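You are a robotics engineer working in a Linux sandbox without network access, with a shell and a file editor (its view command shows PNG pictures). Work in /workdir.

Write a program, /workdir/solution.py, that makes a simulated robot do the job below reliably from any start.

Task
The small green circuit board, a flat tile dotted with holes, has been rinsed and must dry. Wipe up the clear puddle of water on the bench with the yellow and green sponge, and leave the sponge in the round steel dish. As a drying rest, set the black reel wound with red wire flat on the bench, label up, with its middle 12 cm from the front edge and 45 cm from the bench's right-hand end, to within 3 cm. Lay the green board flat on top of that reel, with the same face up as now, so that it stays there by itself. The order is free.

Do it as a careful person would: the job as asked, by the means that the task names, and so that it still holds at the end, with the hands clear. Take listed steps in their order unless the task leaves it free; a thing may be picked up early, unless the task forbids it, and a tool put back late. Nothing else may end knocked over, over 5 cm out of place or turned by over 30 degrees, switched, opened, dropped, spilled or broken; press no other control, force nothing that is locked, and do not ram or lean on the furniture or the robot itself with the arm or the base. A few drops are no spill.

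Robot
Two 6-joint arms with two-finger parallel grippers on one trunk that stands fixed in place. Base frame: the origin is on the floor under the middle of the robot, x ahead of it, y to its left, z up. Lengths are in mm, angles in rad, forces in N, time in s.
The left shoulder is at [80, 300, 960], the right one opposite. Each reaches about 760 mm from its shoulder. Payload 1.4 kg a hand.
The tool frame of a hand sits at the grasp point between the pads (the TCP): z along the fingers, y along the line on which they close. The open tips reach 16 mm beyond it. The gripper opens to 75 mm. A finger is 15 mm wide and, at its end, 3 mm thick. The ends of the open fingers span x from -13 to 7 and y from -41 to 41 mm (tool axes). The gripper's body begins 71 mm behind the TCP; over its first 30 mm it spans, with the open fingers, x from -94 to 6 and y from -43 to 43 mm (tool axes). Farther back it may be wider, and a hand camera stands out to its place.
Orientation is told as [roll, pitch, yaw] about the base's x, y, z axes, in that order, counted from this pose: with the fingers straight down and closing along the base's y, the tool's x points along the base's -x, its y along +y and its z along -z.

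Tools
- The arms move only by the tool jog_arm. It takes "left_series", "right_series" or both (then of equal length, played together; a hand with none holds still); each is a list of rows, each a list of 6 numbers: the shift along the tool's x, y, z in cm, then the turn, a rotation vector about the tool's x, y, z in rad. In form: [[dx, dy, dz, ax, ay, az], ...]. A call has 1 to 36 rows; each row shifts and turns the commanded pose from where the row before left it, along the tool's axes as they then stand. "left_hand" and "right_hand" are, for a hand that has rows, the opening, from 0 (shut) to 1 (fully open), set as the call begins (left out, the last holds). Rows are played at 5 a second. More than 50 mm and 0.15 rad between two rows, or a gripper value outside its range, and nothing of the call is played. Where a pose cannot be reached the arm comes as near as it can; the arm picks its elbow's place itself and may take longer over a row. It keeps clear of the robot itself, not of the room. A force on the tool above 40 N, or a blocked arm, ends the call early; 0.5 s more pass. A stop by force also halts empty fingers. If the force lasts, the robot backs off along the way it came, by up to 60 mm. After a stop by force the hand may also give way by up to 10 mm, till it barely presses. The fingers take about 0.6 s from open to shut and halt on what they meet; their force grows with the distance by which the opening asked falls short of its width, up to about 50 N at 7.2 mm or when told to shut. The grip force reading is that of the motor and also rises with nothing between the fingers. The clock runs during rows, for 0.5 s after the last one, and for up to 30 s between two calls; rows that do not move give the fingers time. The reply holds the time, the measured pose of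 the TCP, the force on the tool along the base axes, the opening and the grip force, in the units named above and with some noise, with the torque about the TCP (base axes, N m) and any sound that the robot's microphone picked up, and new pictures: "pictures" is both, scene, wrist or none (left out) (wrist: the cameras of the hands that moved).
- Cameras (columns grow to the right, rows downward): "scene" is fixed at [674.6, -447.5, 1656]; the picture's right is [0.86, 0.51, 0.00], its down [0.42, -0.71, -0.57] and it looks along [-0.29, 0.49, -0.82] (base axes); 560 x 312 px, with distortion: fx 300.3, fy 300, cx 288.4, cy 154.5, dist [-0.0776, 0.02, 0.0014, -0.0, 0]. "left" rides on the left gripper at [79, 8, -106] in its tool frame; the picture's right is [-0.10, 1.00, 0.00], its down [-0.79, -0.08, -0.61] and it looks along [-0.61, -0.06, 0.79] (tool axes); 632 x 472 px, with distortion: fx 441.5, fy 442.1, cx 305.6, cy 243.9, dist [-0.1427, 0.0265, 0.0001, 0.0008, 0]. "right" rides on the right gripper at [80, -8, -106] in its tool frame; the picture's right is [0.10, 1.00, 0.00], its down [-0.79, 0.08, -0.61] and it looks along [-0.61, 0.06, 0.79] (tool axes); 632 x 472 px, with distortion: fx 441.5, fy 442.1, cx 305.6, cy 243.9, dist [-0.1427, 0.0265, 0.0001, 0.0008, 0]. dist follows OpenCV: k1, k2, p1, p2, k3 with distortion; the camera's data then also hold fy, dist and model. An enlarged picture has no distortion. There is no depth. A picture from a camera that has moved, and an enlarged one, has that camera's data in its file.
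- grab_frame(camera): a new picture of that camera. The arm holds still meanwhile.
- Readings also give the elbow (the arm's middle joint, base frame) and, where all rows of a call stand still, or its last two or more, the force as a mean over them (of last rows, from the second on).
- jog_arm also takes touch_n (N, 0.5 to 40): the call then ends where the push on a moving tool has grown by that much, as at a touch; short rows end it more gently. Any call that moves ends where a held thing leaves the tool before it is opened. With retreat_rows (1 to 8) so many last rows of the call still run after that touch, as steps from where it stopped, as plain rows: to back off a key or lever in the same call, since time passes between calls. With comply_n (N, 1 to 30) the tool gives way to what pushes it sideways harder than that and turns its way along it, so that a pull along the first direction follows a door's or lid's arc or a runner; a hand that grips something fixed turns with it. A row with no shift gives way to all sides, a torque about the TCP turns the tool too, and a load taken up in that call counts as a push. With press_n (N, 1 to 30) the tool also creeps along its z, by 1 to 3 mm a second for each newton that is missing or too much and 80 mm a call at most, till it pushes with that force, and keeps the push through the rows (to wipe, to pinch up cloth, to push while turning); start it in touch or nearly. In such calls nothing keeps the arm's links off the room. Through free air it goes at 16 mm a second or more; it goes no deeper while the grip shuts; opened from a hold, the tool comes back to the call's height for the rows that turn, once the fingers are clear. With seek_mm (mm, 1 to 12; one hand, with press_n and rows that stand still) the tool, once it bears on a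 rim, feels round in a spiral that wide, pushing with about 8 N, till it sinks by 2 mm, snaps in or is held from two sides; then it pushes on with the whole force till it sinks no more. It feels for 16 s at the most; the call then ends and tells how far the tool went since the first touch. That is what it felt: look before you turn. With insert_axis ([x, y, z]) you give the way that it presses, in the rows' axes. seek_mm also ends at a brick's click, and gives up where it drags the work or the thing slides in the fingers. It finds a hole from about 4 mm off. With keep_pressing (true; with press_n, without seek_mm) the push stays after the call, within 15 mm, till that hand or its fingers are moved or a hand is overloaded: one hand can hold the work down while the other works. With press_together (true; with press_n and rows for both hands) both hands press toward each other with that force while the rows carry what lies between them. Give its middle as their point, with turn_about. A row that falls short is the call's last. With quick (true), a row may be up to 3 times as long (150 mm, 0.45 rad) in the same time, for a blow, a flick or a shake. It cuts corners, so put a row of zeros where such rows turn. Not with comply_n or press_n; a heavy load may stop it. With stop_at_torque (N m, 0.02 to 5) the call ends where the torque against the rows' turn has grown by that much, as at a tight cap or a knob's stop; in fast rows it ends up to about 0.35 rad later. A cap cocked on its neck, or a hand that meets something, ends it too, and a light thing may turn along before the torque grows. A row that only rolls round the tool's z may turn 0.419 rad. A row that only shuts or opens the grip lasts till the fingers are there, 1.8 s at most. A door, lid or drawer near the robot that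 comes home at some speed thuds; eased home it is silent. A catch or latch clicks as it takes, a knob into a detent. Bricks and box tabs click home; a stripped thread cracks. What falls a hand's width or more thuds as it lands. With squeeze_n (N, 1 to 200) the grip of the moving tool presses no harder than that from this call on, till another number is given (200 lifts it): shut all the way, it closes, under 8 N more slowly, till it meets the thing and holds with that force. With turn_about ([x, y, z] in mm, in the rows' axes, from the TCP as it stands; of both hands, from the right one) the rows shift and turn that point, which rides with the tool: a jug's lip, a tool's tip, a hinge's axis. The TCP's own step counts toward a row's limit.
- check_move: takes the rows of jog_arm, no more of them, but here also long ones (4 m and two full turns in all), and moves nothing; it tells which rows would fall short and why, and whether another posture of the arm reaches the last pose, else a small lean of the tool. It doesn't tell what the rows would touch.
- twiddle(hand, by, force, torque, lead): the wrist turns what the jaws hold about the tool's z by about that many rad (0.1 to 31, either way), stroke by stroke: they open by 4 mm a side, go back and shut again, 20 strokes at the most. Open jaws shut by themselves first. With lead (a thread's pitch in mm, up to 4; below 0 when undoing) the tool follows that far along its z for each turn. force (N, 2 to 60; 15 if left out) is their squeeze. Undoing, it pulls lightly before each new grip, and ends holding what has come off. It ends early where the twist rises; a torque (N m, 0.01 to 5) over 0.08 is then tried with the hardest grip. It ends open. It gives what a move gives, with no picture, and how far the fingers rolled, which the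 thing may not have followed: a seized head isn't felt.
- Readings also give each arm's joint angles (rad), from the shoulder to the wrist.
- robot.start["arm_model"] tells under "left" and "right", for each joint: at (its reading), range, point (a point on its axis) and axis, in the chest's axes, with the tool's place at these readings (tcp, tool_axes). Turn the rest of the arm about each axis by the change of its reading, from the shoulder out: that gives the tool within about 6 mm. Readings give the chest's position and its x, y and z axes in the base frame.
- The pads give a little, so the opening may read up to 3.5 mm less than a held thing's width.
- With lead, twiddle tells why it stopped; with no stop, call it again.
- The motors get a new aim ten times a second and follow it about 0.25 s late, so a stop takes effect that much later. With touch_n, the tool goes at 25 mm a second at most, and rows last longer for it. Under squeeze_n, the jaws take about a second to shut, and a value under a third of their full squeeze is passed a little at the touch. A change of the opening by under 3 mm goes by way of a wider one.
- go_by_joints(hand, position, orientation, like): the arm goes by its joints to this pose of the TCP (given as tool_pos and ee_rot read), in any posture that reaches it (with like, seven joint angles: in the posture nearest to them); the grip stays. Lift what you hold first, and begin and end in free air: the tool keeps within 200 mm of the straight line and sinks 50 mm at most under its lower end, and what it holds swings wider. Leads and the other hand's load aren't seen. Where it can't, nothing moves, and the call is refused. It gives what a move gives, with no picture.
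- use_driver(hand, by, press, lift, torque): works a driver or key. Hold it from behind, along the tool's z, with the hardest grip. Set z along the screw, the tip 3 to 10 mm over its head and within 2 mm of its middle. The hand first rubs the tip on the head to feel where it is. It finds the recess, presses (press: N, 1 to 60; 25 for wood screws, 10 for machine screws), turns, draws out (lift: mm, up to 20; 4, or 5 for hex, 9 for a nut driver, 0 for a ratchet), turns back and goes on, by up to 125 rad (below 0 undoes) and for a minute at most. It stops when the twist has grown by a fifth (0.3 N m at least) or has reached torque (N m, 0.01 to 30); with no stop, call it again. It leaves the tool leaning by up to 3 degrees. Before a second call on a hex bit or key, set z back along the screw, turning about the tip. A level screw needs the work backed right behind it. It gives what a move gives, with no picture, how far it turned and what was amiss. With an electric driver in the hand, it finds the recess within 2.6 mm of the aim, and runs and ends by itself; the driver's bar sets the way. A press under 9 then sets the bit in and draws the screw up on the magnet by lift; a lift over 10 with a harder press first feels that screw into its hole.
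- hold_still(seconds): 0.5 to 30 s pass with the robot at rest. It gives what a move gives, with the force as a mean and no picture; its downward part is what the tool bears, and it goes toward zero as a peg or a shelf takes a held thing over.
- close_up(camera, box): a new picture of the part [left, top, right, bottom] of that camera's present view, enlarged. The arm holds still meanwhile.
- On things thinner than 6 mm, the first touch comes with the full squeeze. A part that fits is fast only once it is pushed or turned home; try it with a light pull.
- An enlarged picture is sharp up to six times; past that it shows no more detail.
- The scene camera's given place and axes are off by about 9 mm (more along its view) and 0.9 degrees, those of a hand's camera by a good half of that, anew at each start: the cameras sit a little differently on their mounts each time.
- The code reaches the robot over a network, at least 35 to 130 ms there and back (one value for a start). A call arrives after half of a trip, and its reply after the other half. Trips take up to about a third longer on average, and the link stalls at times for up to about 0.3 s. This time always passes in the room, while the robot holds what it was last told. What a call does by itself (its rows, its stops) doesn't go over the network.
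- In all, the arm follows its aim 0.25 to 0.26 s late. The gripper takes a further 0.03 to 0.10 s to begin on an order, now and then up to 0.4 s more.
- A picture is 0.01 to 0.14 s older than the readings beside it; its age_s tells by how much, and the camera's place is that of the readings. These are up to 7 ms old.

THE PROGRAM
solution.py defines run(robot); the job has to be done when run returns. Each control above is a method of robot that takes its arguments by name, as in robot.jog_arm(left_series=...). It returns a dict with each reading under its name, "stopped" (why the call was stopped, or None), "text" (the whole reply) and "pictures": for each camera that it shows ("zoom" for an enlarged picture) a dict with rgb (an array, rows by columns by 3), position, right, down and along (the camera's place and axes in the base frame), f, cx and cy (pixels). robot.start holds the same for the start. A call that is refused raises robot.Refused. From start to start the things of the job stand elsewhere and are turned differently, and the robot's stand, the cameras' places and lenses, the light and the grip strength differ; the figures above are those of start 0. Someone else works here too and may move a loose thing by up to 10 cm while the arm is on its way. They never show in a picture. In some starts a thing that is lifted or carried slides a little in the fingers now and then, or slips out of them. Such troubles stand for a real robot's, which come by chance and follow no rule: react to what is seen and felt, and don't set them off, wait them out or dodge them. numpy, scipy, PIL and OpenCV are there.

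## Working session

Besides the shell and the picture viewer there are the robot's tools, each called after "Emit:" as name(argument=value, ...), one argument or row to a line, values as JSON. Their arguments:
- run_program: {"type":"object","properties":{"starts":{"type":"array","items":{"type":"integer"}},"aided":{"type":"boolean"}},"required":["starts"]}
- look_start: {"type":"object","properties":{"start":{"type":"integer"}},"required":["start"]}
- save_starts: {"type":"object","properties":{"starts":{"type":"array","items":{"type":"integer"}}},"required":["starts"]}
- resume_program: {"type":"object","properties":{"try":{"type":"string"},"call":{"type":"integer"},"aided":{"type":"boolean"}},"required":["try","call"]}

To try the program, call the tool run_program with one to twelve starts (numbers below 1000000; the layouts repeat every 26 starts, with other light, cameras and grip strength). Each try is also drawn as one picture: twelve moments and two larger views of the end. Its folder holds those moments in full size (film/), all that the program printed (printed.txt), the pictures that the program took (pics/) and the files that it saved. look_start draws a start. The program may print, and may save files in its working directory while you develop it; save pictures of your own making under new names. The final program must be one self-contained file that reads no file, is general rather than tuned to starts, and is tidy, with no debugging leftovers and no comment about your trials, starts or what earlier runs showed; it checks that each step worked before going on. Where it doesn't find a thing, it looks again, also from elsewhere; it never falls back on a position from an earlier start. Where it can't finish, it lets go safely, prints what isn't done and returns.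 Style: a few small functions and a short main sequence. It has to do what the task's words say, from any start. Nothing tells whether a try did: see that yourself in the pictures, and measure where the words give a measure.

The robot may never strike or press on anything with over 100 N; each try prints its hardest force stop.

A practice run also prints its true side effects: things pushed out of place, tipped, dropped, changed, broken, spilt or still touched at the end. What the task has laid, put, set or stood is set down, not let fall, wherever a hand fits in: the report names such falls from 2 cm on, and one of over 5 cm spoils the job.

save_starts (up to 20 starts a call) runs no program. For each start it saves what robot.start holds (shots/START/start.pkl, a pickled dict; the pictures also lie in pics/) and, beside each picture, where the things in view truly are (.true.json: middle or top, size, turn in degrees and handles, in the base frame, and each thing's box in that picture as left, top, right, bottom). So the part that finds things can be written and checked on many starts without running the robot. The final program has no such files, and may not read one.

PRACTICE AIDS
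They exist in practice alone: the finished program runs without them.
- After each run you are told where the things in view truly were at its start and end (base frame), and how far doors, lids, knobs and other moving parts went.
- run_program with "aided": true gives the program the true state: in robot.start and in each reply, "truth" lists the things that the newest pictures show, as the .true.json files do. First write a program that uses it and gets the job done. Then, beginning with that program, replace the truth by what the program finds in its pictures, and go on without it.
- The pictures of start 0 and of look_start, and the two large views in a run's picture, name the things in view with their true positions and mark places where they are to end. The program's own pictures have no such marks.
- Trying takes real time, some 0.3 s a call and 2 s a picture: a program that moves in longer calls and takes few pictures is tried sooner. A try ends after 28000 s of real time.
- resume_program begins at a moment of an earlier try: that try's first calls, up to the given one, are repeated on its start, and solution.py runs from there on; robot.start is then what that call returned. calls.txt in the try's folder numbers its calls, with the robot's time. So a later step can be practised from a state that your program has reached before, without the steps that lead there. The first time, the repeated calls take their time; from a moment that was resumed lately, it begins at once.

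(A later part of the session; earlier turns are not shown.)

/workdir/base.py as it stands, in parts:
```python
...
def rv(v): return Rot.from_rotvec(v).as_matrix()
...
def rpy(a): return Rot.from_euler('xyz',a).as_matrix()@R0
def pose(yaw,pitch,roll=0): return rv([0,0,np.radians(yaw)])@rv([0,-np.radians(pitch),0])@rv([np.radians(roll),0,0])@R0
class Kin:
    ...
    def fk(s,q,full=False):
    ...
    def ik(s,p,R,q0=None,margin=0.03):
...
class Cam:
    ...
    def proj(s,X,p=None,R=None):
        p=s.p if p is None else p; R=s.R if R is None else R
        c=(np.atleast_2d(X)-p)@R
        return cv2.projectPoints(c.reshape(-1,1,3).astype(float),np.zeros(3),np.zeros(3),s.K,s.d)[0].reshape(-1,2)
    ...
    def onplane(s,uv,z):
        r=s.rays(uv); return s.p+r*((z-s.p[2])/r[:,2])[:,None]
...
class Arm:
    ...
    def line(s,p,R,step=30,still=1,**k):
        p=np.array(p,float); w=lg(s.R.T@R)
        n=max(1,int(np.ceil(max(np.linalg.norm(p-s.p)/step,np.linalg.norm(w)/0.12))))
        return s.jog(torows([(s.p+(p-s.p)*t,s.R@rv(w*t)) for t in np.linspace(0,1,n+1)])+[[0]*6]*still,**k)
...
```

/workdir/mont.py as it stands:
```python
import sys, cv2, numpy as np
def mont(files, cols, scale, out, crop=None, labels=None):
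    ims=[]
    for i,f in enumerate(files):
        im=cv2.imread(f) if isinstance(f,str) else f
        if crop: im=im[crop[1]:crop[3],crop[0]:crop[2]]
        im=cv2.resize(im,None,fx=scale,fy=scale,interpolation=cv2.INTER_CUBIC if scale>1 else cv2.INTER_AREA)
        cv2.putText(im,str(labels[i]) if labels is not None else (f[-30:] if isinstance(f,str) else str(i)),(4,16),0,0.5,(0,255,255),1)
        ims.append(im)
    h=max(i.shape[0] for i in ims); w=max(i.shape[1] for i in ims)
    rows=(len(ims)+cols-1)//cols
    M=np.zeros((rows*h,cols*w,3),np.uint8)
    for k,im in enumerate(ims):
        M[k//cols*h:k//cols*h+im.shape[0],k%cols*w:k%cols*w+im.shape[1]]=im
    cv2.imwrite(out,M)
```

View /workdir/v/b.png

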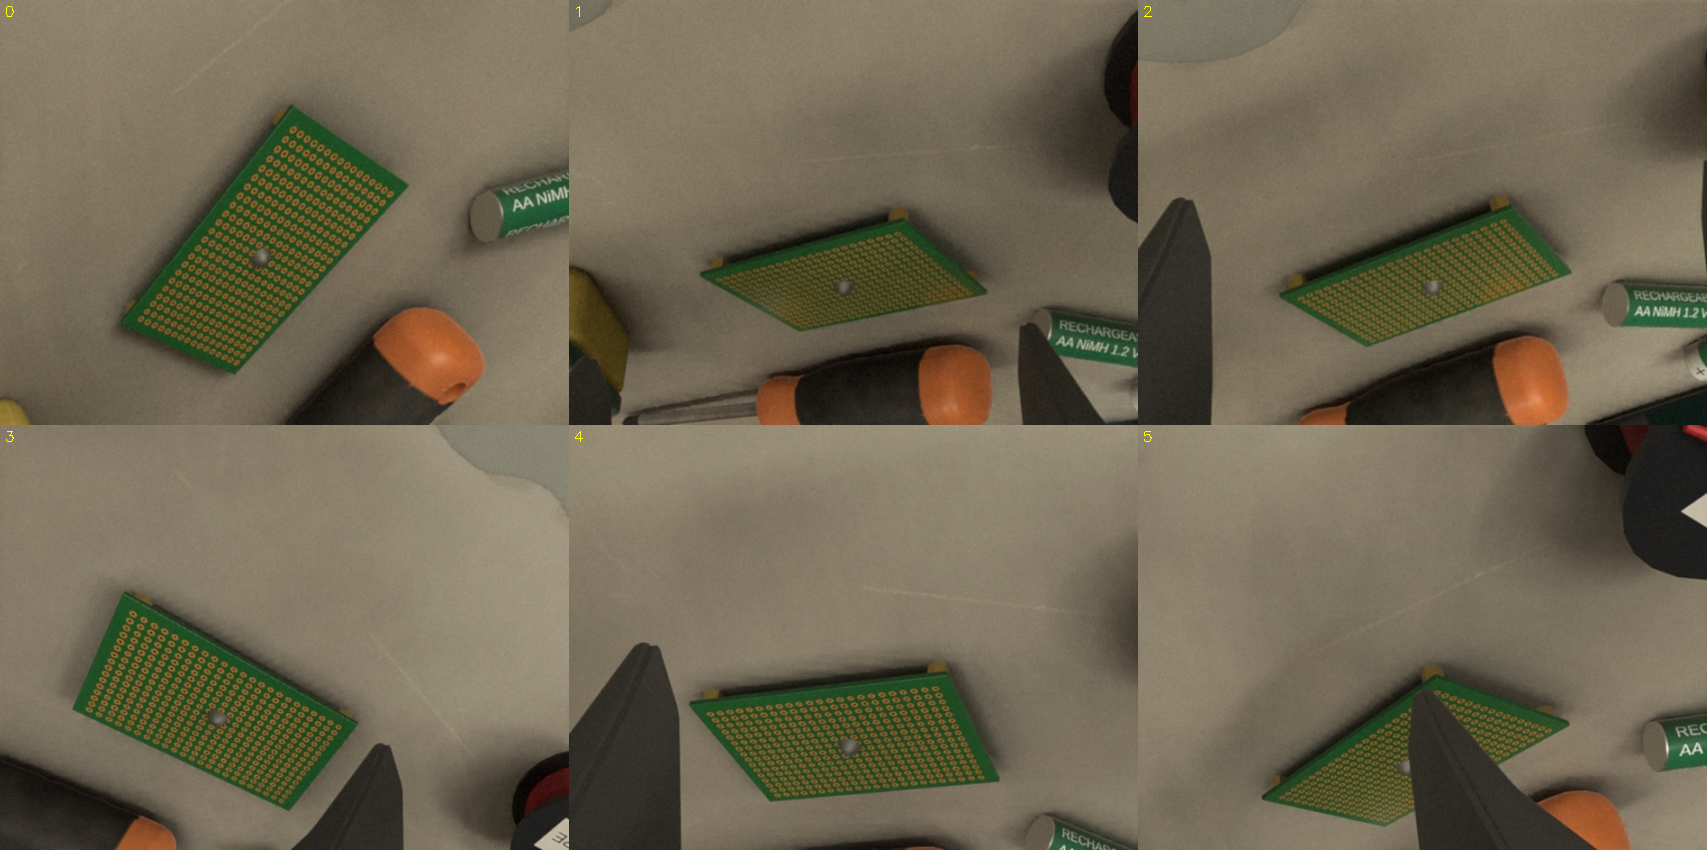

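```bash
cd /workdir; cat > an1.py <<'E'
from base import *
from scipy.optimize import least_squares
import sys
def green(rgb):
    f=cv2.GaussianBlur(rgb.astype(np.float32),(0,0),1.0)+3
    return np.log(f[...,1])-np.log(f[...,0])
def polydist(P,pts):
    h=cv2.convexHull(P.astype(np.float32),returnPoints=False).ravel(); H=P[h]
    e=np.roll(H,-1,0)-H; n=np.c_[e[:,1],-e[:,0]]/np.linalg.norm(e,axis=1)[:,None]
    return ((pts[:,None]-H[None])*n[None]).sum(2).max(1)
def fit(z,B):
    c=Cam(z); g=green(c.rgb)
    m=(g>0.22).astype(np.uint8)
    m=cv2.morphologyEx(m,cv2.MORPH_CLOSE,np.ones((3,3)))
    cs,_=cv2.findContours(m,cv2.RETR_EXTERNAL,cv2.CHAIN_APPROX_NONE)
    u=c.proj(B)[0]
    cs=[k for k in cs if cv2.contourArea(k)>4000]
    if not cs: return None
    k=min(cs,key=lambda k:np.linalg.norm(k[:,0].mean(0)-u))[:,0].astype(float)
    X=np.array([[x,y,zz] for x in(-25,25) for y in (-35,35) for zz in (1,2.6)])
    hull=cv2.convexHull(k.astype(np.float32))
    solid=cv2.contourArea(k.astype(np.float32))/cv2.contourArea(hull)
    t0=c.onplane([k.mean(0)],866)[0]-[0,0,2]
    def res(x): return polydist(c.proj(X@rv(x[3:]).T+x[:3]),k)+0.5
    s=least_squares(res,np.r_[t0,0,0,0],loss='soft_l1',x_scale=[1,1,1,.01,.01,.01])
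    s=least_squares(res,s.x,loss='cauchy',x_scale=[1,1,1,.01,.01,.01])
    return s.x,np.sqrt(np.mean(s.fun**2)),solid
if __name__=='__main__':
  out=[]
  for st in (0,1,3):
    L=pickle.load(open(f'runs/004_start{st}/log.pkl','rb'))
    print(st)
    for r,z,p,R in L[1:]:
        B=np.array([t for t in r['truth'] if 'board' in t['name']][0]['centre'],float)
        f=fit(z['pictures']['zoom'],B)
        if f is None or f[2]<0.97 or f[1]>1.2: continue
        x=f[0]; E=rv(x[3:]).T   # true = B+E(read-x)
        pt=np.array(r['left_tool_pos']); c=Cam(z['pictures']['zoom'])
        dp=B+E@(pt-x[:3])-pt; dc=B+E@(c.p-x[:3])-c.p
        Rt=rpy(r['left_ee_rot'])
        print('tcp',dp.round(1),'cam',dc.round(1),'rot',np.degrees(-x[3:]).round(1),'rotT',np.degrees(-Rt.T@x[3:]).round(1),round(f[1],2),np.array(r['left_joint angles'])[[0,1,3,4,5,6]].round(1))
        out.append((st,r['left_joint angles'],pt,Rt,dp,-x[3:],r['left_force']))
  pickle.dump(out,open('cal.pkl','wb'))
E
python3 an1.py
```

```text
0
tcp [-5.4 13.7 -1.1] cam [-5.7 14.1 -1.7] rot [-0.9  0.6  0.9] rotT [ 0.8 -0.3 -1.1] 0.33 [ 0.7  0.5  1.2  1.2  1.7 -0.3]
tcp [-15.8   7.3  -3.1] cam [-14.3   7.6  -0.1] rot [-1.1  1.5  0.4] rotT [ 0.6  1.5 -0.9] 0.57 [0.8 0.7 0.9 1.2 1.9 0.9]
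tcp [-7.1 16.3  3.7] cam [-8.9 17.3  0.8] rot [-1.6 -0.3  0.9] rotT [ 0.6 -1.4 -1.1] 0.55 [-0.1  0.2  1.6  1.2  1.3 -0.9]
tcp [-11.2  12.4   3.1] cam [-11.4  12.9   2.7] rot [-1.4  0.5  1.3] rotT [ 1.3 -0.1 -1.5] 0.39 [ 0.4  0.4  1.3  1.2  1.6 -0. ]
tcp [-14.    9.2   1.6] cam [-13.4  10.1   1.9] rot [-1.3  0.7  0.6] rotT [ 1.2  0.4 -1. ] 0.56 [0.4 0.3 1.6 1.  1.4 0.3]
tcp [-16.3   7.3  -5. ] cam [-15.1   8.2  -2.5] rot [-1.1  1.3  0.1] rotT [ 0.8  1.3 -0.8] 0.65 [0.8 0.2 1.5 1.  1.8 0.8]
tcp [-13.   12.9   0.7] cam [-13.1  13.8  -0.5] rot [-1.7  0.2  0.3] rotT [ 1.3 -0.4 -1. ] 0.47 [ 0.   0.2  1.6  0.9  1.3 -0.2]
tcp [ 4.4 16.9 -0.3] cam [ 2.5 18.1 -3.6] rot [-1.6  0.2  1. ] rotT [-0.2 -1.4 -1.2] 0.44 [ 0.2  0.9  0.7  1.3  1.1 -1.2]
tcp [-10.7  13.3   2.2] cam [-10.5  14.    2. ] rot [-1.4  0.7  0.9] rotT [ 1.3 -0.  -1.3] 0.46 [ 0.4  0.2  1.6  1.   1.6 -0.2]
tcp [ 1.9 15.4 -0.1] cam [ 0.4 16.9 -4.1] rot [-2.  -0.   0.7] rotT [ 0.1 -1.8 -1.1] 0.48 [ 0.   0.6  1.   1.4  1.2 -1.2]
tcp [-12.9  11.3   1.1] cam [-12.2  11.7   1.8] rot [-1.4  0.9  0.9] rotT [ 1.3  0.5 -1.2] 0.63 [0.5 0.2 1.7 1.  1.7 0.2]
tcp [-16.6  -0.6  -2.6] cam [-14.7   0.1   1.1] rot [-1.9  0.9  0.8] rotT [ 0.4  1.8 -1.2] 0.38 [0.6 0.6 1.  1.3 2.  1.3]
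tcp [-16.   -1.9  -4.9] cam [-13.8  -1.9  -0.6] rot [-1.7  1.2  0.8] rotT [-0.3  1.9 -1.1] 0.59 [0.7 0.6 1.2 1.2 2.1 1.4]
tcp [-8.  14.3  1.8] cam [-7.9 15.4  0.7] rot [-1.5  0.5  0.4] rotT [ 1.2 -0.5 -1. ] 0.35 [ 0.2  0.3  1.4  1.1  1.5 -0.4]
tcp [-2.9 16.8  1.3] cam [-3.3 17.4 -0.6] rot [-1.2  0.6  0.5] rotT [ 0.6 -0.7 -1.1] 0.44 [ 0.3 -0.1  1.9  0.8  1.3 -0.8]
tcp [-16.4   4.3  -2.7] cam [-15.7   5.   -0.9] rot [-1.7  0.6  0.5] rotT [ 1.   1.  -1.2] 0.53 [0.4 0.3 1.5 1.  1.8 0.7]
tcp [-6.1 15.2 -0.5] cam [-6.  15.9 -1.5] rot [-1.2  0.7  0.3] rotT [ 1.  -0.4 -0.9] 0.34 [ 0.3  0.6  1.3  0.9  1.3 -0.4]
1
tcp [-2.9  4.2 -0.8] cam [-4.5  2.   0.9] rot [-0.8  2.1  2. ] rotT [ 0.7  1.1 -2.7] 0.3 [ 0.3  0.6  1.1  0.8  1.4 -0.6]
tcp [-3.9  2.7  1.6] cam [-3.9  0.3  4. ] rot [-1.2  1.8  1.9] rotT [ 0.5  1.1 -2.6] 0.38 [ 0.   0.3  1.5  0.9  1.3 -0.2]
tcp [-1.9  3.6 -0.9] cam [0.8 0.7 1.2] rot [-0.9  0.7  2. ] rotT [-0.7  0.8 -2.1] 0.54 [0.5 0.1 1.7 1.  2.  1. ]
tcp [-2.8  4.2 -0.4] cam [-4.9  1.2  1.3] rot [0.1 1.4 2.5] rotT [ 0.   1.  -2.6] 0.3 [ 0.5  0.5  1.2  1.1  1.5 -0.3]
tcp [-2.8  2.8 -0. ] cam [-4.9  2.8 -0.6] rot [-0.5  2.4  2. ] rotT [ 1. -0. -3.] 0.38 [ 0.2  0.9  0.7  1.3  1.1 -1.2]
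tcp [-3.2  3.5  1.4] cam [-3.3  0.5  3.1] rot [-0.5  1.4  2.3] rotT [ 0.5  1.2 -2.5] 0.48 [ 0.4  0.2  1.6  1.   1.6 -0.2]
tcp [-4.3  2.1  2. ] cam [-6.3  1.7  1.6] rot [-0.9  2.1  2.1] rotT [ 1.1  0.  -2.9] 0.35 [ 0.   0.6  1.   1.3  1.2 -1.2]
tcp [-2.   4.5  0. ] cam [1.2 1.5 1.8] rot [-0.6  0.6  2.1] rotT [-0.9  0.7 -2. ] 0.36 [0.6 0.7 0.9 1.4 2.  1.3]
tcp [-1.7  3.9 -0.3] cam [1.8 0.7 1.8] rot [-0.5  0.8  2.1] rotT [-1.3  0.7 -1.8] 0.55 [0.7 0.6 1.2 1.1 2.1 1.4]
tcp [-4.3  1.8  1.2] cam [-4.9 -0.6  2.9] rot [-0.7  1.7  2.1] rotT [ 0.7  1.1 -2.5] 0.31 [ 0.2  0.3  1.3  1.1  1.5 -0.4]
tcp [-4.2  5.   1. ] cam [-6.2  3.7  1.9] rot [-0.6  2.2  2. ] rotT [ 0.9  0.7 -2.8] 0.43 [ 0.3 -0.1  1.9  0.9  1.3 -0.8]
tcp [-2.4  3.3 -0.5] cam [-0.6 -0.1  1.8] rot [-0.9  1.   2.1] rotT [-0.5  1.  -2.2] 0.48 [0.4 0.2 1.5 1.  1.8 0.7]
tcp [-5.8  4.1  2.7] cam [-8.1  2.9  2.7] rot [-1.3  2.2  2.1] rotT [ 0.9  0.3 -3.1] 0.82 [-0.1  0.2  1.7  0.8  1.1 -1.1]
tcp [-3.4  1.6  1.5] cam [-3.9 -1.3  3.8] rot [-0.3  1.8  2.1] rotT [ 0.3  1.1 -2.6] 0.29 [ 0.2  0.8  0.7  1.3  1.4 -0.3]
tcp [-2.9  2.9  1.1] cam [-0.4 -0.9  2.3] rot [0.  0.7 2.1] rotT [-1.   0.7 -1.9] 0.54 [0.8 0.6 1.  1.5 1.9 1.2]
tcp [-3.1  2.8  0.5] cam [-3.3 -0.3  2.3] rot [-0.6  1.3  2.2] rotT [ 0.3  1.1 -2.3] 0.38 [ 0.4  0.4  1.4  0.9  1.7 -0.1]
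3
tcp [ 0.2  2.1 -7.8] cam [ 6.3 -2.9 -0.3] rot [2.7 3.8 0.3] rotT [1.4 4.5 0.4] 0.3 [ 0.3  0.7  0.9  1.3  1.6 -0.7]
tcp [ 0.5  5.2 -9.6] cam [ 6.4  0.8 -7.9] rot [ 2.7  3.7 -0.2] rotT [-4.5  0.5  0.8] 0.41 [0.2 0.6 1.2 1.3 1.7 1. ]
tcp [  1.5  -2.4 -10.8] cam [ 5.8 -5.3 -0.7] rot [1.9 4.5 0.5] rotT [-0.8  4.8 -0.8] 0.48 [ 0.   0.3  1.5  0.9  1.3 -0.2]
tcp [ -1.1   0.4 -10.7] cam [ 4.4 -3.  -2.9] rot [2.2 4.3 0.4] rotT [ 2.4  4.2 -0.7] 0.31 [ 0.2  0.7  0.7  1.4  1.4 -0.8]
tcp [  6.3  11.9 -10. ] cam [ 9.6  7.9 -7.8] rot [3.6 3.2 0.3] rotT [-4.3  0.5  2. ] 0.67 [0.5 0.1 1.7 1.  2.  1. ]
tcp [ 2.2  0.1 -9.8] cam [ 6.8 -3.8 -0.4] rot [2.5 4.1 0.5] rotT [-1.9  4.5 -0.3] 0.57 [0.2 0.3 1.6 0.8 1.4 0. ]
tcp [-1.8 -5.3 -9.6] cam [ 3.  -7.  -3.9] rot [1.6 4.6 0.1] rotT [ 3.6  2.9 -1.6] 0.37 [ 0.   0.6  0.9  1.4  1.2 -1.2]
tcp [ 5.6 13.2 -6.7] cam [ 8.4  8.8 -7.1] rot [4.2 2.6 0. ] rotT [-4.4 -0.6  2.2] 0.46 [0.6 0.6 0.9 1.4 2.  1.3]
tcp [  0.9  -0.5 -10. ] cam [ 5.6 -4.7 -0.6] rot [2.8 4.  0.4] rotT [0.3 4.9 0. ] 0.35 [ 0.2  0.3  1.3  1.1  1.5 -0.4]
tcp [-1.6  1.4 -8.6] cam [ 3.8 -2.4 -3.3] rot [2.7 4.1 0.2] rotT [ 3.8  2.9 -1.1] 0.33 [ 0.2  0.5  1.1  1.3  1.3 -1.3]
tcp [  6.2   9.  -11.7] cam [ 9.9  4.4 -6.4] rot [3.4 3.3 0.5] rotT [-4.   2.2  1.3] 0.54 [0.4 0.2 1.5 1.  1.8 0.7]
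tcp [ -1.7  -6.2 -10.4] cam [ 1.3 -7.6 -3.3] rot [1.1 4.9 0.5] rotT [ 3.   3.4 -2.1] 0.86 [-0.1  0.2  1.7  0.8  1.1 -1.1]
tcp [16.2 -1.9  4. ] cam [15.8 -5.1  8.9] rot [2.2 0.9 0.8] rotT [-0.7  2.4 -0.1] 0.47 [ 0.4  0.2  1.8  0.6  1.4 -0.5]
tcp [-1.1 -1.2 -8.3] cam [ 5.2 -5.  -1.5] rot [2.4 4.1 0.1] rotT [ 2.6  4.  -0.1] 0.32 [ 0.2  0.6  0.9  1.4  1.5 -0.9]
tcp [  3.3   9.6 -13. ] cam [ 6.4  5.3 -7. ] rot [3.6 3.  0.4] rotT [-3.8  2.5  1.4] 0.38 [0.5 0.8 0.7 1.2 1.8 0.6]
```

```bash
cd /workdir; cat > an2.py <<'E'
from base import *
D=pickle.load(open('cal.pkl','rb'))
np.set_printoptions(linewidth=200,suppress=True)
def skew(v): return np.array([[0,-v[2],v[1]],[v[2],0,-v[0]],[-v[1],v[0],0]])
for st in (0,1,3):
    s=pickle.load(open(f'shots/{st}/start.pkl','rb')); K=Kin(s,'left')
    for name in ('mount','joint+mount','joint+mount+base','joint+mount+sag','joint+mount+base+sag'):
        A=[];b=[]
        for d in D:
            if d[0]!=st or (st==3 and d[4][0]>15): continue
            p,R,P,ax=K.fk(d[1],True)
            cols=[];sg=[]
            for i in range(3): cols.append(np.r_[R[:,i],0,0,0]); sg.append(5)
            cp=p+R@[79,8,-106]
            for i in range(3): cols.append(np.r_[np.cross(R[:,i],p-cp),R[:,i]]*np.radians(1)); sg.append(1)
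            if 'joint' in name:
                for i in (0,1,3,4,5,6): cols.append(np.r_[np.cross(ax[i],p-P[i]),ax[i]]*np.radians(1)); sg.append(2)
            if 'base' in name:
                for i in range(3): cols.append(np.r_[np.eye(3)[i],0,0,0]); sg.append(5)
                for i in range(3): cols.append(np.r_[np.cross(np.eye(3)[i],p-P[0]),np.eye(3)[i]]*np.radians(1)); sg.append(1)
            if 'sag' in name:
                for i in (1,3,4,5):
                    com=(P[5]+p)/2
                    tq=np.cross(com-P[i],[0,0,-1])@ax[i]/300
                    cols.append(np.r_[np.cross(ax[i],p-P[i]),ax[i]]*np.radians(1)*tq); sg.append(1)
            W=np.array([1,1,1,200,200,200])
            A.append(np.array(cols).T*W[:,None]); b.append(np.r_[d[4],d[5]]*W)
        A=np.vstack(A); b=np.concatenate(b); sg=np.array(sg,float)
        x=np.linalg.solve(A.T@A+np.diag(0.5/sg**2),A.T@b); r=(A@x-b).reshape(-1,6)
        print(st,name,'rms',r[:,:3].std(0).round(2),np.degrees(r[:,3:].std(0)/200).round(2),'\n    ',x.round(1))
E
python3 an2.py
```

```text
0 mount rms [0.78 1.58 2.02] [0.43 0.92 0.25] 
     [14.   6.9 -6.   0.8  0.1 -1.1]
0 joint+mount rms [0.63 1.14 1.69] [0.17 0.16 0.17] 
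     [12.2  5.9 -7.3 -0.3  0.1 -0.4 -0.7 -0.4  1.  -0.5 -1.8 -0. ]
0 joint+mount+base rms [0.64 0.85 1.06] [0.12 0.16 0.13] 
     [10.7  5.6 -5.8 -0.2  0.3 -0.5 -0.5  0.7  0.6 -1.  -2.1  0.2 -3.3  4.3  2.7  0.2 -0.7  0.1]
0 joint+mount+sag rms [0.64 1.13 1.49] [0.18 0.2  0.16] 
     [11.8  6.  -7.4 -0.2  0.2 -0.4 -0.7 -1.3  2.2 -0.9 -1.8 -0.   0.5 -0.9  0.7  0.2]
0 joint+mount+base+sag rms [0.62 0.84 1.06] [0.12 0.16 0.13] 
     [10.7  5.6 -5.5 -0.2  0.4 -0.5 -0.5  0.5  0.7 -1.1 -2.1  0.2 -3.   4.2  2.7  0.1 -0.8  0.1  0.2  0.   0.4  0.2]
1 mount rms [1.88 2.11 1.03] [0.71 0.23 0.12] 
     [ 1.3 -2.2 -3.2  0.2  0.8 -2.5]
1 joint+mount rms [0.7  1.09 0.97] [0.13 0.16 0.11] 
     [-0.8  0.4 -2.7  0.   0.1 -0.4 -0.4  0.2 -0.1  1.  -0.3  1.6]
1 joint+mount+base rms [0.73 0.93 0.67] [0.12 0.17 0.12] 
     [-0.5 -0.2 -1.9 -0.   0.1 -0.5 -0.1  0.3  0.5  0.4 -0.6  2.   1.   3.8  3.7  0.3 -0.1  0. ]
1 joint+mount+sag rms [0.7  1.08 0.96] [0.13 0.16 0.1 ] 
     [-0.8  0.4 -2.8  0.   0.1 -0.4 -0.4  0.1  0.1  1.  -0.3  1.6  0.1 -0.1  0.2 -0.4]
1 joint+mount+base+sag rms [0.74 0.93 0.65] [0.11 0.16 0.12] 
     [-0.4 -0.2 -1.7 -0.   0.1 -0.5 -0.1  0.2  0.1  0.4 -0.6  2.   1.1  3.8  3.6  0.3 -0.2  0.   0.1  0.3  0.1  0.1]
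3 mount rms [2.98 4.15 1.73] [2.37 1.47 0.39] 
     [-5.1  0.6  6.2 -0.5  2.9  0.1]
3 joint+mount rms [1.73 2.45 2.64] [0.28 0.12 0.09] 
     [-7.2  0.   4.5  0.2  0.1 -0.   0.2  2.7 -2.8  4.3  1.9 -0.1]
3 joint+mount+base rms [0.92 1.08 0.87] [0.12 0.12 0.11] 
     [-2.8 -0.5  5.8  0.1 -0.2  0.   0.2 -0.2 -0.1  4.6  1.6  0.1 14.6 -2.  -1.   0.4  0.4 -0. ]
3 joint+mount+sag rms [1.55 2.07 1.26] [0.23 0.3  0.11] 
     [-6.5 -0.1  5.2  0.2  0.  -0.   0.2  5.  -7.2  4.7  1.9 -0.1 -1.4  3.6  0.9 -3.5]
3 joint+mount+base+sag rms [0.83 1.03 0.82] [0.12 0.09 0.12] 
     [-2.6 -0.5  6.7  0.1 -0.3  0.   0.2 -0.2 -1.   4.4  1.6  0.  13.3 -2.3  0.1  0.4  0.5 -0.  -0.   0.6  1.5 -0.8]
```

```bash
cd /workdir; cat > top.py <<'E'
from base import *
import json
from mont import mont
def truth(s):
    return {t['name']:t for t in json.load(open(f'shots/{s}/pics/000_scene.true.json'))['things']}
def topview(c,x0,x1,y0,y1,z=860,res=2):
    xs=np.arange(x1,x0,-res); ys=np.arange(y1,y0,-res)
    X,Y=np.meshgrid(xs,ys,indexing='ij')
    uv=c.proj(np.c_[X.ravel(),Y.ravel(),np.full(X.size,z)]).reshape(*X.shape,2).astype(np.float32)
    return cv2.remap(c.rgb,uv[...,0],uv[...,1],cv2.INTER_CUBIC)
if __name__=='__main__':
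    ims=[]
    for s in range(26):
        d=pickle.load(open(f'shots/{s}/start.pkl','rb')); T=truth(s)
        b=T['green practice board']['centre']; fx,ry=b[0]-220,b[1]-510
        im=topview(Cam(d['pictures']['scene']),fx-40,fx+400,ry-40,ry+720,res=2)[...,::-1].copy()
        cv2.circle(im,((720-450)//2,(400-120)//2),15,(0,0,255),1)
        cv2.line(im,(0,200),(360,200),(255,0,0),1);cv2.line(im,(360,0),(360,200),(255,0,0),1)
        ims.append(im)
        c=np.array(T['sponge']['corners'])[:,:2]; e=[c[1]-c[0],c[2]-c[1]]; e.sort(key=lambda v:-np.linalg.norm(v))
        print(s,(fx,ry),T['sponge']['centre'][:2],round((np.degrees(np.arctan2(e[0][1],e[0][0]))+90)%180-90),end=' | ')
    mont(ims,5,1,'v/a.png')
E
python3 top.py
```

```text
0 (300.0, -420.0) [482.0, -38.0] 56 | 1 (350.0, -420.0) [495.0, -25.0] 24 | 2 (400.0, -370.0) [609.0, -47.0] 84 | 3 (350.0, -370.0) [476.0, 1.0] -23 | 4 (350.0, -420.0) [462.0, 3.0] -21 | 5 (300.0, -420.0) [444.0, -23.0] -71 | 6 (300.0, -420.0) [373.0, -33.0] 23 | 7 (300.0, -420.0) [509.0, -53.0] -78 | 8 (350.0, -420.0) [510.0, -30.0] -48 | 9 (300.0, -420.0) [437.0, -12.0] -79 | 10 (300.0, -420.0) [398.0, -81.0] 23 | 11 (350.0, -470.0) [478.0, -78.0] 5 | 12 (350.0, -470.0) [518.0, -84.0] -85 | 13 (350.0, -420.0) [553.0, -37.0] 0 | 14 (350.0, -420.0) [560.0, -70.0] -90 | 15 (350.0, -370.0) [466.0, -5.0] 24 | 16 (350.0, -420.0) [467.0, 19.0] 5 | 17 (300.0, -420.0) [489.0, -23.0] -10 | 18 (350.0, -470.0) [529.0, -85.0] 16 | 19 (350.0, -420.0) [511.0, -51.0] 61 | 20 (350.0, -420.0) [476.0, -59.0] 21 | 21 (300.0, -420.0) [409.0, -49.0] -55 | 22 (400.0, -370.0) [516.0, 33.0] -45 | 23 (350.0, -370.0) [613.0, -124.0] 52 | 24 (350.0, -370.0) [612.0, -117.0] -12 | 25 (350.0, -370.0) [465.0, 8.0] -10 | 
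```

View /workdir/v/a.png

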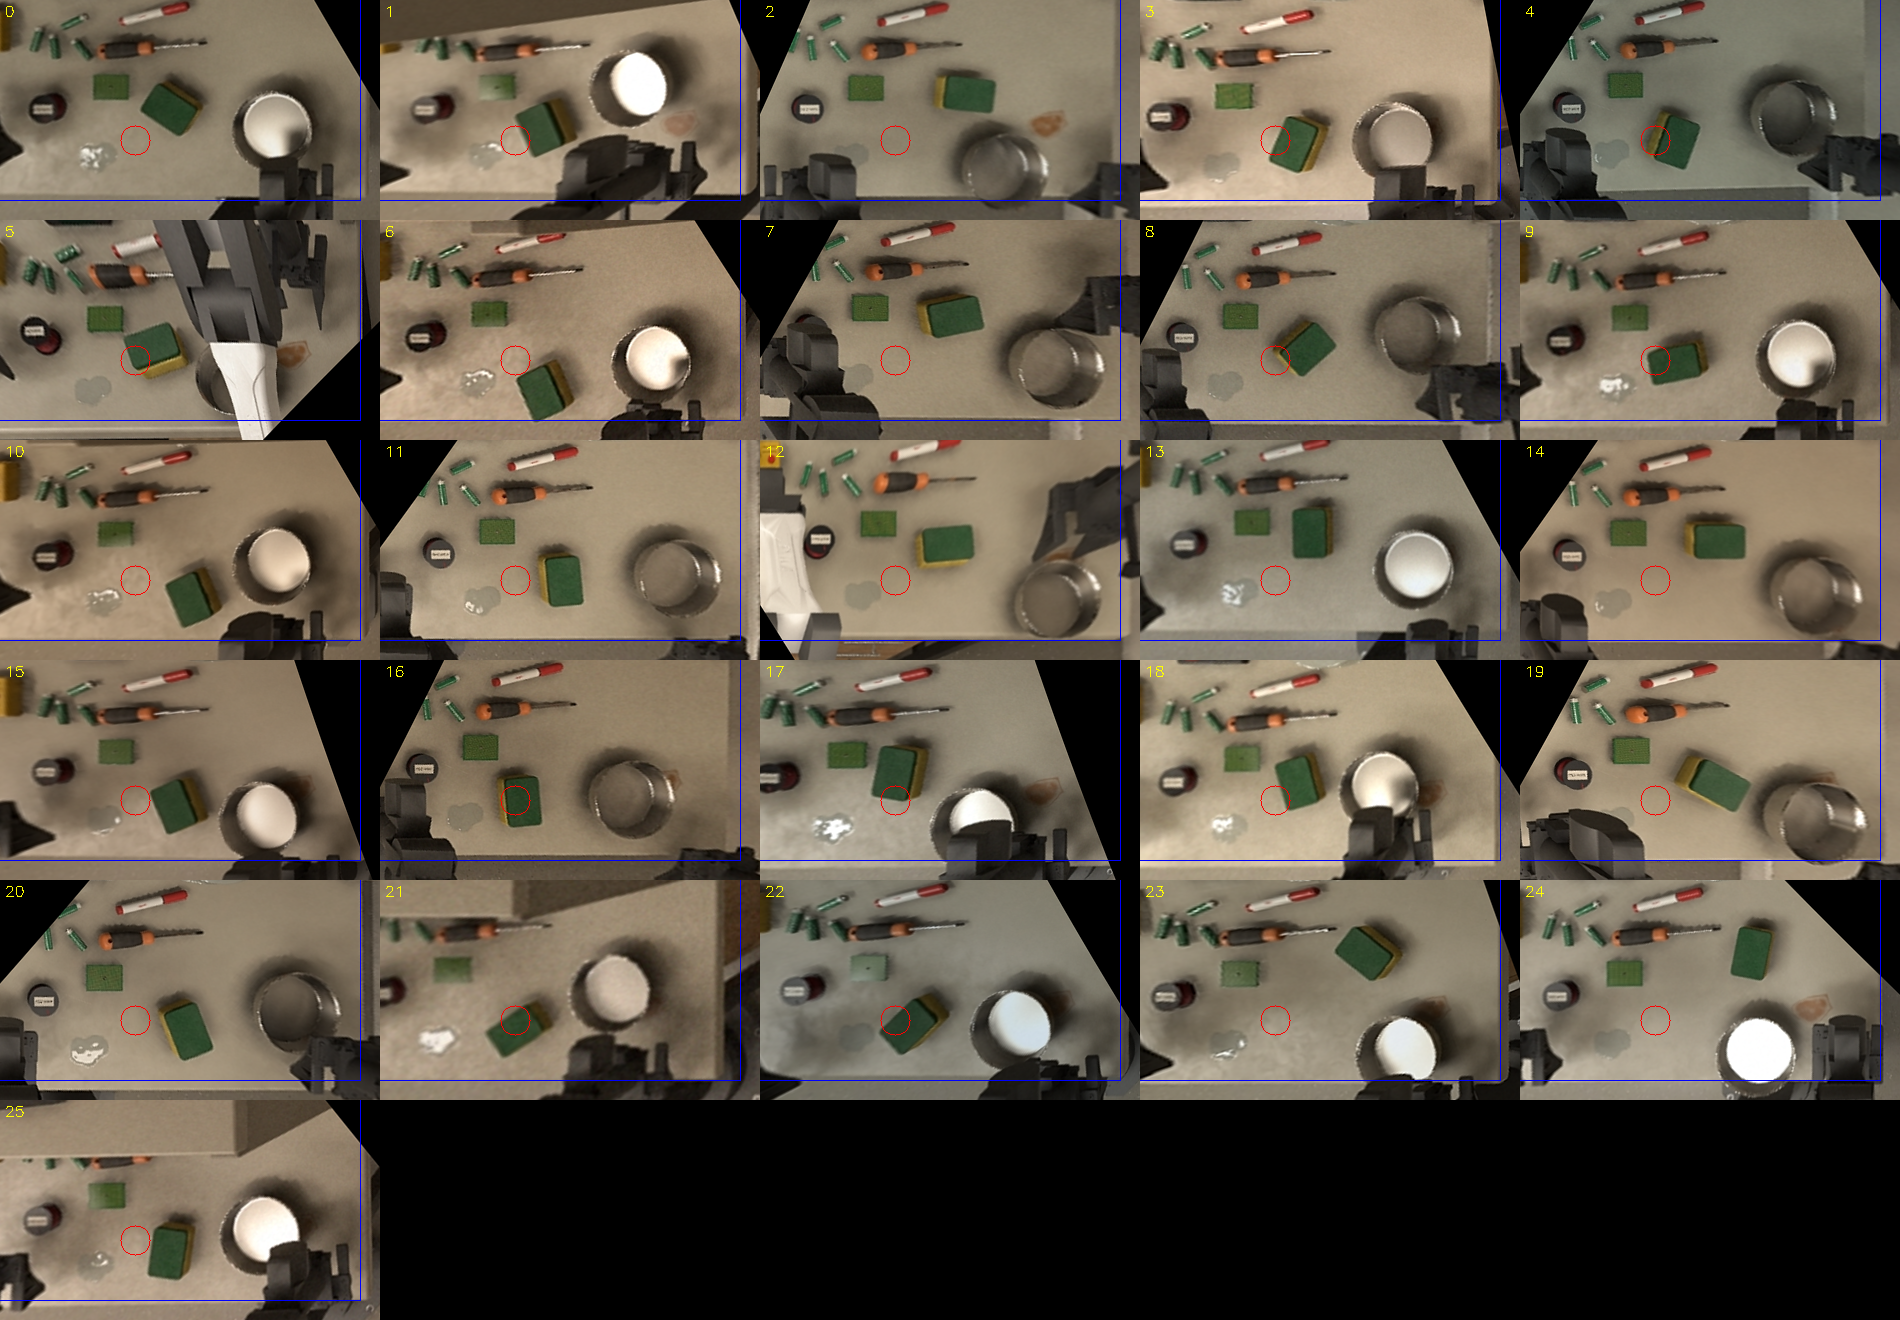

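```bash
cd /workdir; cat > feas.py <<'E'
from top import *
d=pickle.load(open('shots/0/start.pkl','rb'))
K={h:Kin(d,h) for h in ('left','right')}
def ok(h,p,R): return K[h].ik(np.array(p,float),R,margin=0.04)[1]<1
def rad(h,p): return np.degrees(np.arctan2(p[1]-(300 if h=='left' else -300),p[0]-60))
def rng(l): return f"{min(l)}..{max(l)}" if l else '-'
for s in range(26):
    T=truth(s); b=T['green practice board']['centre']; fx,ry=b[0]-220,b[1]-510
    c=np.array(T['sponge']['corners'])[:,:2]; e=[c[1]-c[0],c[2]-c[1]]; e.sort(key=lambda v:-np.linalg.norm(v))
    yaw=(np.degrees(np.arctan2(e[0][1],e[0][0]))+90)%180-90
    sp=T['sponge']['centre'][:2]; o=[]
    for h in ('right','left'):
        g=[]
        for y in (yaw,yaw+180):
            l=[p for p in range(-30,46,5) if ok(h,[*sp,882],pose(y,p)) and ok(h,[*sp,930],pose(y,p))]
            if l: g.append(f"y{(y+180)%360-180:.0f}:{rng(l)}")
        pu=(fx+80,ry+540); di=T['steel parts dish']['centre'][:2]
        w=[p for p in range(0,46,5) if ok(h,[*pu,882],pose(rad(h,pu),p))]
        dd=[p for p in range(0,46,5) if ok(h,[*di,950],pose(rad(h,di),p))]
        o.append(f"{h[0]} grasp {g} wipe {rng(w)} dish {rng(dd)}")
    print(s,' | '.join(o))
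E
python3 feas.py
```

```text
0 r grasp ['y56:15..45'] wipe 15..45 dish 0..45 | l grasp [] wipe 0..45 dish -
1 r grasp ['y24:20..45'] wipe 25..45 dish 25..45 | l grasp ['y24:40..45', 'y-156:-30..-20'] wipe 0..45 dish -
2 r grasp [] wipe 40..45 dish 5..45 | l grasp [] wipe 0..45 dish 35..45
3 r grasp ['y-23:25..45', 'y157:-30..-10'] wipe 35..45 dish 5..45 | l grasp ['y-23:20..45'] wipe 0..45 dish -
4 r grasp ['y-21:20..45', 'y159:-30..-10'] wipe 25..45 dish 10..45 | l grasp ['y-21:15..45'] wipe 0..45 dish -
5 r grasp ['y-71:-30..0', 'y109:10..45'] wipe 15..45 dish 0..45 | l grasp ['y-71:15..45'] wipe 0..45 dish 35..45
6 r grasp ['y23:0..45'] wipe 15..45 dish 0..45 | l grasp ['y23:5..45', 'y-157:-30..10'] wipe 0..45 dish -
7 r grasp ['y-78:-30..-20', 'y102:35..45'] wipe 15..45 dish 0..45 | l grasp ['y-78:35..45'] wipe 0..45 dish -
8 r grasp [] wipe 25..45 dish 15..45 | l grasp ['y-48:30..45'] wipe 0..45 dish -
9 r grasp ['y-79:-30..0', 'y101:10..45'] wipe 15..45 dish 0..45 | l grasp ['y-79:15..45'] wipe 0..45 dish -
10 r grasp ['y23:0..45'] wipe 15..45 dish 5..45 | l grasp ['y23:30..45', 'y-157:-30..-15'] wipe 0..45 dish -
11 r grasp ['y5:10..45'] wipe 15..45 dish 5..45 | l grasp ['y5:35..45'] wipe 0..45 dish -
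12 r grasp ['y-85:-30..-10', 'y95:30..45'] wipe 15..45 dish 0..45 | l grasp ['y-85:45..45'] wipe 0..45 dish -
13 r grasp ['y0:30..45'] wipe 25..45 dish 5..45 | l grasp ['y0:40..45'] wipe 0..45 dish -
14 r grasp ['y-90:-30..-30'] wipe 25..45 dish 0..45 | l grasp [] wipe 0..45 dish -
15 r grasp ['y24:15..45'] wipe 35..45 dish 0..45 | l grasp ['y24:25..45', 'y-156:-30..-5'] wipe 0..45 dish 40..45
16 r grasp ['y5:20..45'] wipe 25..45 dish 5..45 | l grasp ['y5:15..45'] wipe 0..45 dish -
17 r grasp ['y-10:20..45'] wipe 15..45 dish 0..45 | l grasp ['y-10:25..45'] wipe 0..45 dish 35..45
18 r grasp ['y16:20..45'] wipe 15..45 dish 10..45 | l grasp [] wipe 0..45 dish -
19 r grasp ['y61:20..45'] wipe 25..45 dish 0..45 | l grasp [] wipe 0..45 dish -
20 r grasp ['y21:10..45'] wipe 25..45 dish 10..45 | l grasp ['y21:40..45', 'y-159:-30..-25'] wipe 0..45 dish -
21 r grasp ['y-55:-30..40', 'y125:-30..45'] wipe 15..45 dish 5..45 | l grasp ['y-55:15..45'] wipe 0..45 dish -
22 r grasp [] wipe 40..45 dish 10..45 | l grasp ['y-45:20..45'] wipe 0..45 dish -
23 r grasp ['y52:35..45'] wipe 35..45 dish 0..45 | l grasp [] wipe 0..45 dish 40..45
24 r grasp ['y-12:35..45'] wipe 35..45 dish 0..45 | l grasp [] wipe 0..45 dish 30..45
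25 r grasp ['y-10:20..45'] wipe 35..45 dish 10..45 | l grasp ['y-10:15..45'] wipe 0..45 dish -
```

```bash
cd /workdir; cat > an3.py <<'E'
from base import *
D=pickle.load(open('cal.pkl','rb'))
np.set_printoptions(linewidth=200,suppress=True)
for st in (0,1,3):
    s=pickle.load(open(f'shots/{st}/start.pkl','rb')); K=Kin(s,'left')
    for name in ('rot+shift','rot+shift+pos','full+shift'):
        A=[];b=[]
        for d in D:
            if d[0]!=st or (st==3 and d[4][0]>15): continue
            p,R,P,ax=K.fk(d[1],True)
            cols=[];sg=[]
            for i in range(3): cols.append(np.r_[R[:,i],0,0,0]); sg.append(7)
            cp=p+R@[79,8,-106]
            for i in range(3): cols.append(np.r_[np.cross(R[:,i],p-cp),R[:,i]]*np.radians(1)); sg.append(.5)
            for i in range(3): cols.append(np.r_[np.eye(3)[i],0,0,0]); sg.append(10)
            for i in (0,1,3,4,5,6): cols.append(np.r_[np.cross(ax[i],p-P[i])*('full' in name),ax[i]]*np.radians(1)); sg.append(2)
            if 'pos' in name:
                for i in (0,1,3,4,5,6): cols.append(np.r_[np.cross(ax[i],p-P[i]),0,0,0]*np.radians(1)); sg.append(1)
            W=np.array([1,1,1,300,300,300])
            A.append(np.array(cols).T*W[:,None]); b.append(np.r_[d[4],d[5]]*W)
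        A=np.vstack(A); b=np.concatenate(b); sg=np.array(sg,float)
        x=np.linalg.solve(A.T@A+np.diag(0.5/sg**2),A.T@b); r=(A@x-b).reshape(-1,6)
        print(st,name,'rms',r[:,:3].std(0).round(2),np.degrees(r[:,3:].std(0)/300).round(2),'\n    ',x[:6].round(1),x[6:9].round(1),x[9:15].round(1),x[15:].round(1))
E
python3 an3.py
python3 -c "
from mont import *
ims=[cv2.imread(f'shots/{s}/pics/000_left.png')[170:290,130:450] for s in range(12)]+[cv2.imread(f'shots/{s}/pics/000_right.png')[150:270,130:450] for s in range(12)]
mont(ims,4,1.4,'v/a.png')"
```

```text
0 rot+shift rms [0.84 0.82 1.93] [0.16 0.15 0.16] 
     [11.   5.9 -6.6 -0.3  0.2 -0.1] [-2.4  1.6 -1.5] [-0.5 -0.  -0.  -0.  -1.8  0.6] []
0 rot+shift+pos rms [0.66 0.83 1.31] [0.16 0.15 0.16] 
     [10.9  5.8 -5.7 -0.3  0.2 -0.1] [-4.3  3.5  3.4] [-0.5 -0.  -0.  -0.  -1.8  0.6] [-0.7  0.4  0.4 -0.9 -2.2 -0.1]
0 full+shift rms [0.66 0.79 1.37] [0.16 0.16 0.16] 
     [10.8  6.2 -5.7 -0.3  0.2 -0.1] [-4.5  3.6  3.7] [-0.6  0.3  0.6 -1.  -1.8  0.5] []
1 rot+shift rms [0.77 0.9  1.1 ] [0.12 0.15 0.11] 
     [-0.5 -1.4 -0.1 -0.1  0.  -0.1] [-3.1  4.1  0.4] [-0.   0.4  0.4  0.4 -0.3  2.3] []
1 rot+shift+pos rms [0.71 0.94 0.89] [0.12 0.15 0.11] 
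     [-0.4 -1.4 -0.8 -0.1  0.  -0.1] [-0.8  3.6  3.9] [-0.   0.4  0.4  0.4 -0.3  2.3] [-0.2  0.2  0.5  0.1 -0.7  0. ]
1 full+shift rms [0.72 0.91 0.98] [0.12 0.15 0.11] 
     [-0.4  0.4 -1.4 -0.1  0.1 -0.1] [0.2 2.9 4.8] [-0.1  0.3  0.5  0.3 -0.3  2.2] []
3 rot+shift rms [1.59 2.37 2.36] [0.12 0.11 0.1 ] 
     [-2.4 -1.1 17.6  0.1 -0.2  0. ] [-5.5  6.2  5. ] [0.3 1.5 1.5 1.5 1.9 0. ] []
3 rot+shift+pos rms [0.93 1.02 0.93] [0.12 0.11 0.1 ] 
     [-3.1 -0.9  4.9  0.1 -0.2  0. ] [16.5 -1.4  1.2] [0.3 1.5 1.5 1.5 1.9 0. ] [0.1 0.4 0.2 4.6 0.9 0. ]
3 full+shift rms [0.91 1.11 0.99] [0.12 0.11 0.1 ] 
     [-3.  -0.5  5.6  0.1 -0.2  0. ] [14.6 -3.2 -2. ] [ 0.2  0.2 -0.2  4.6  1.9 -0. ] []
```

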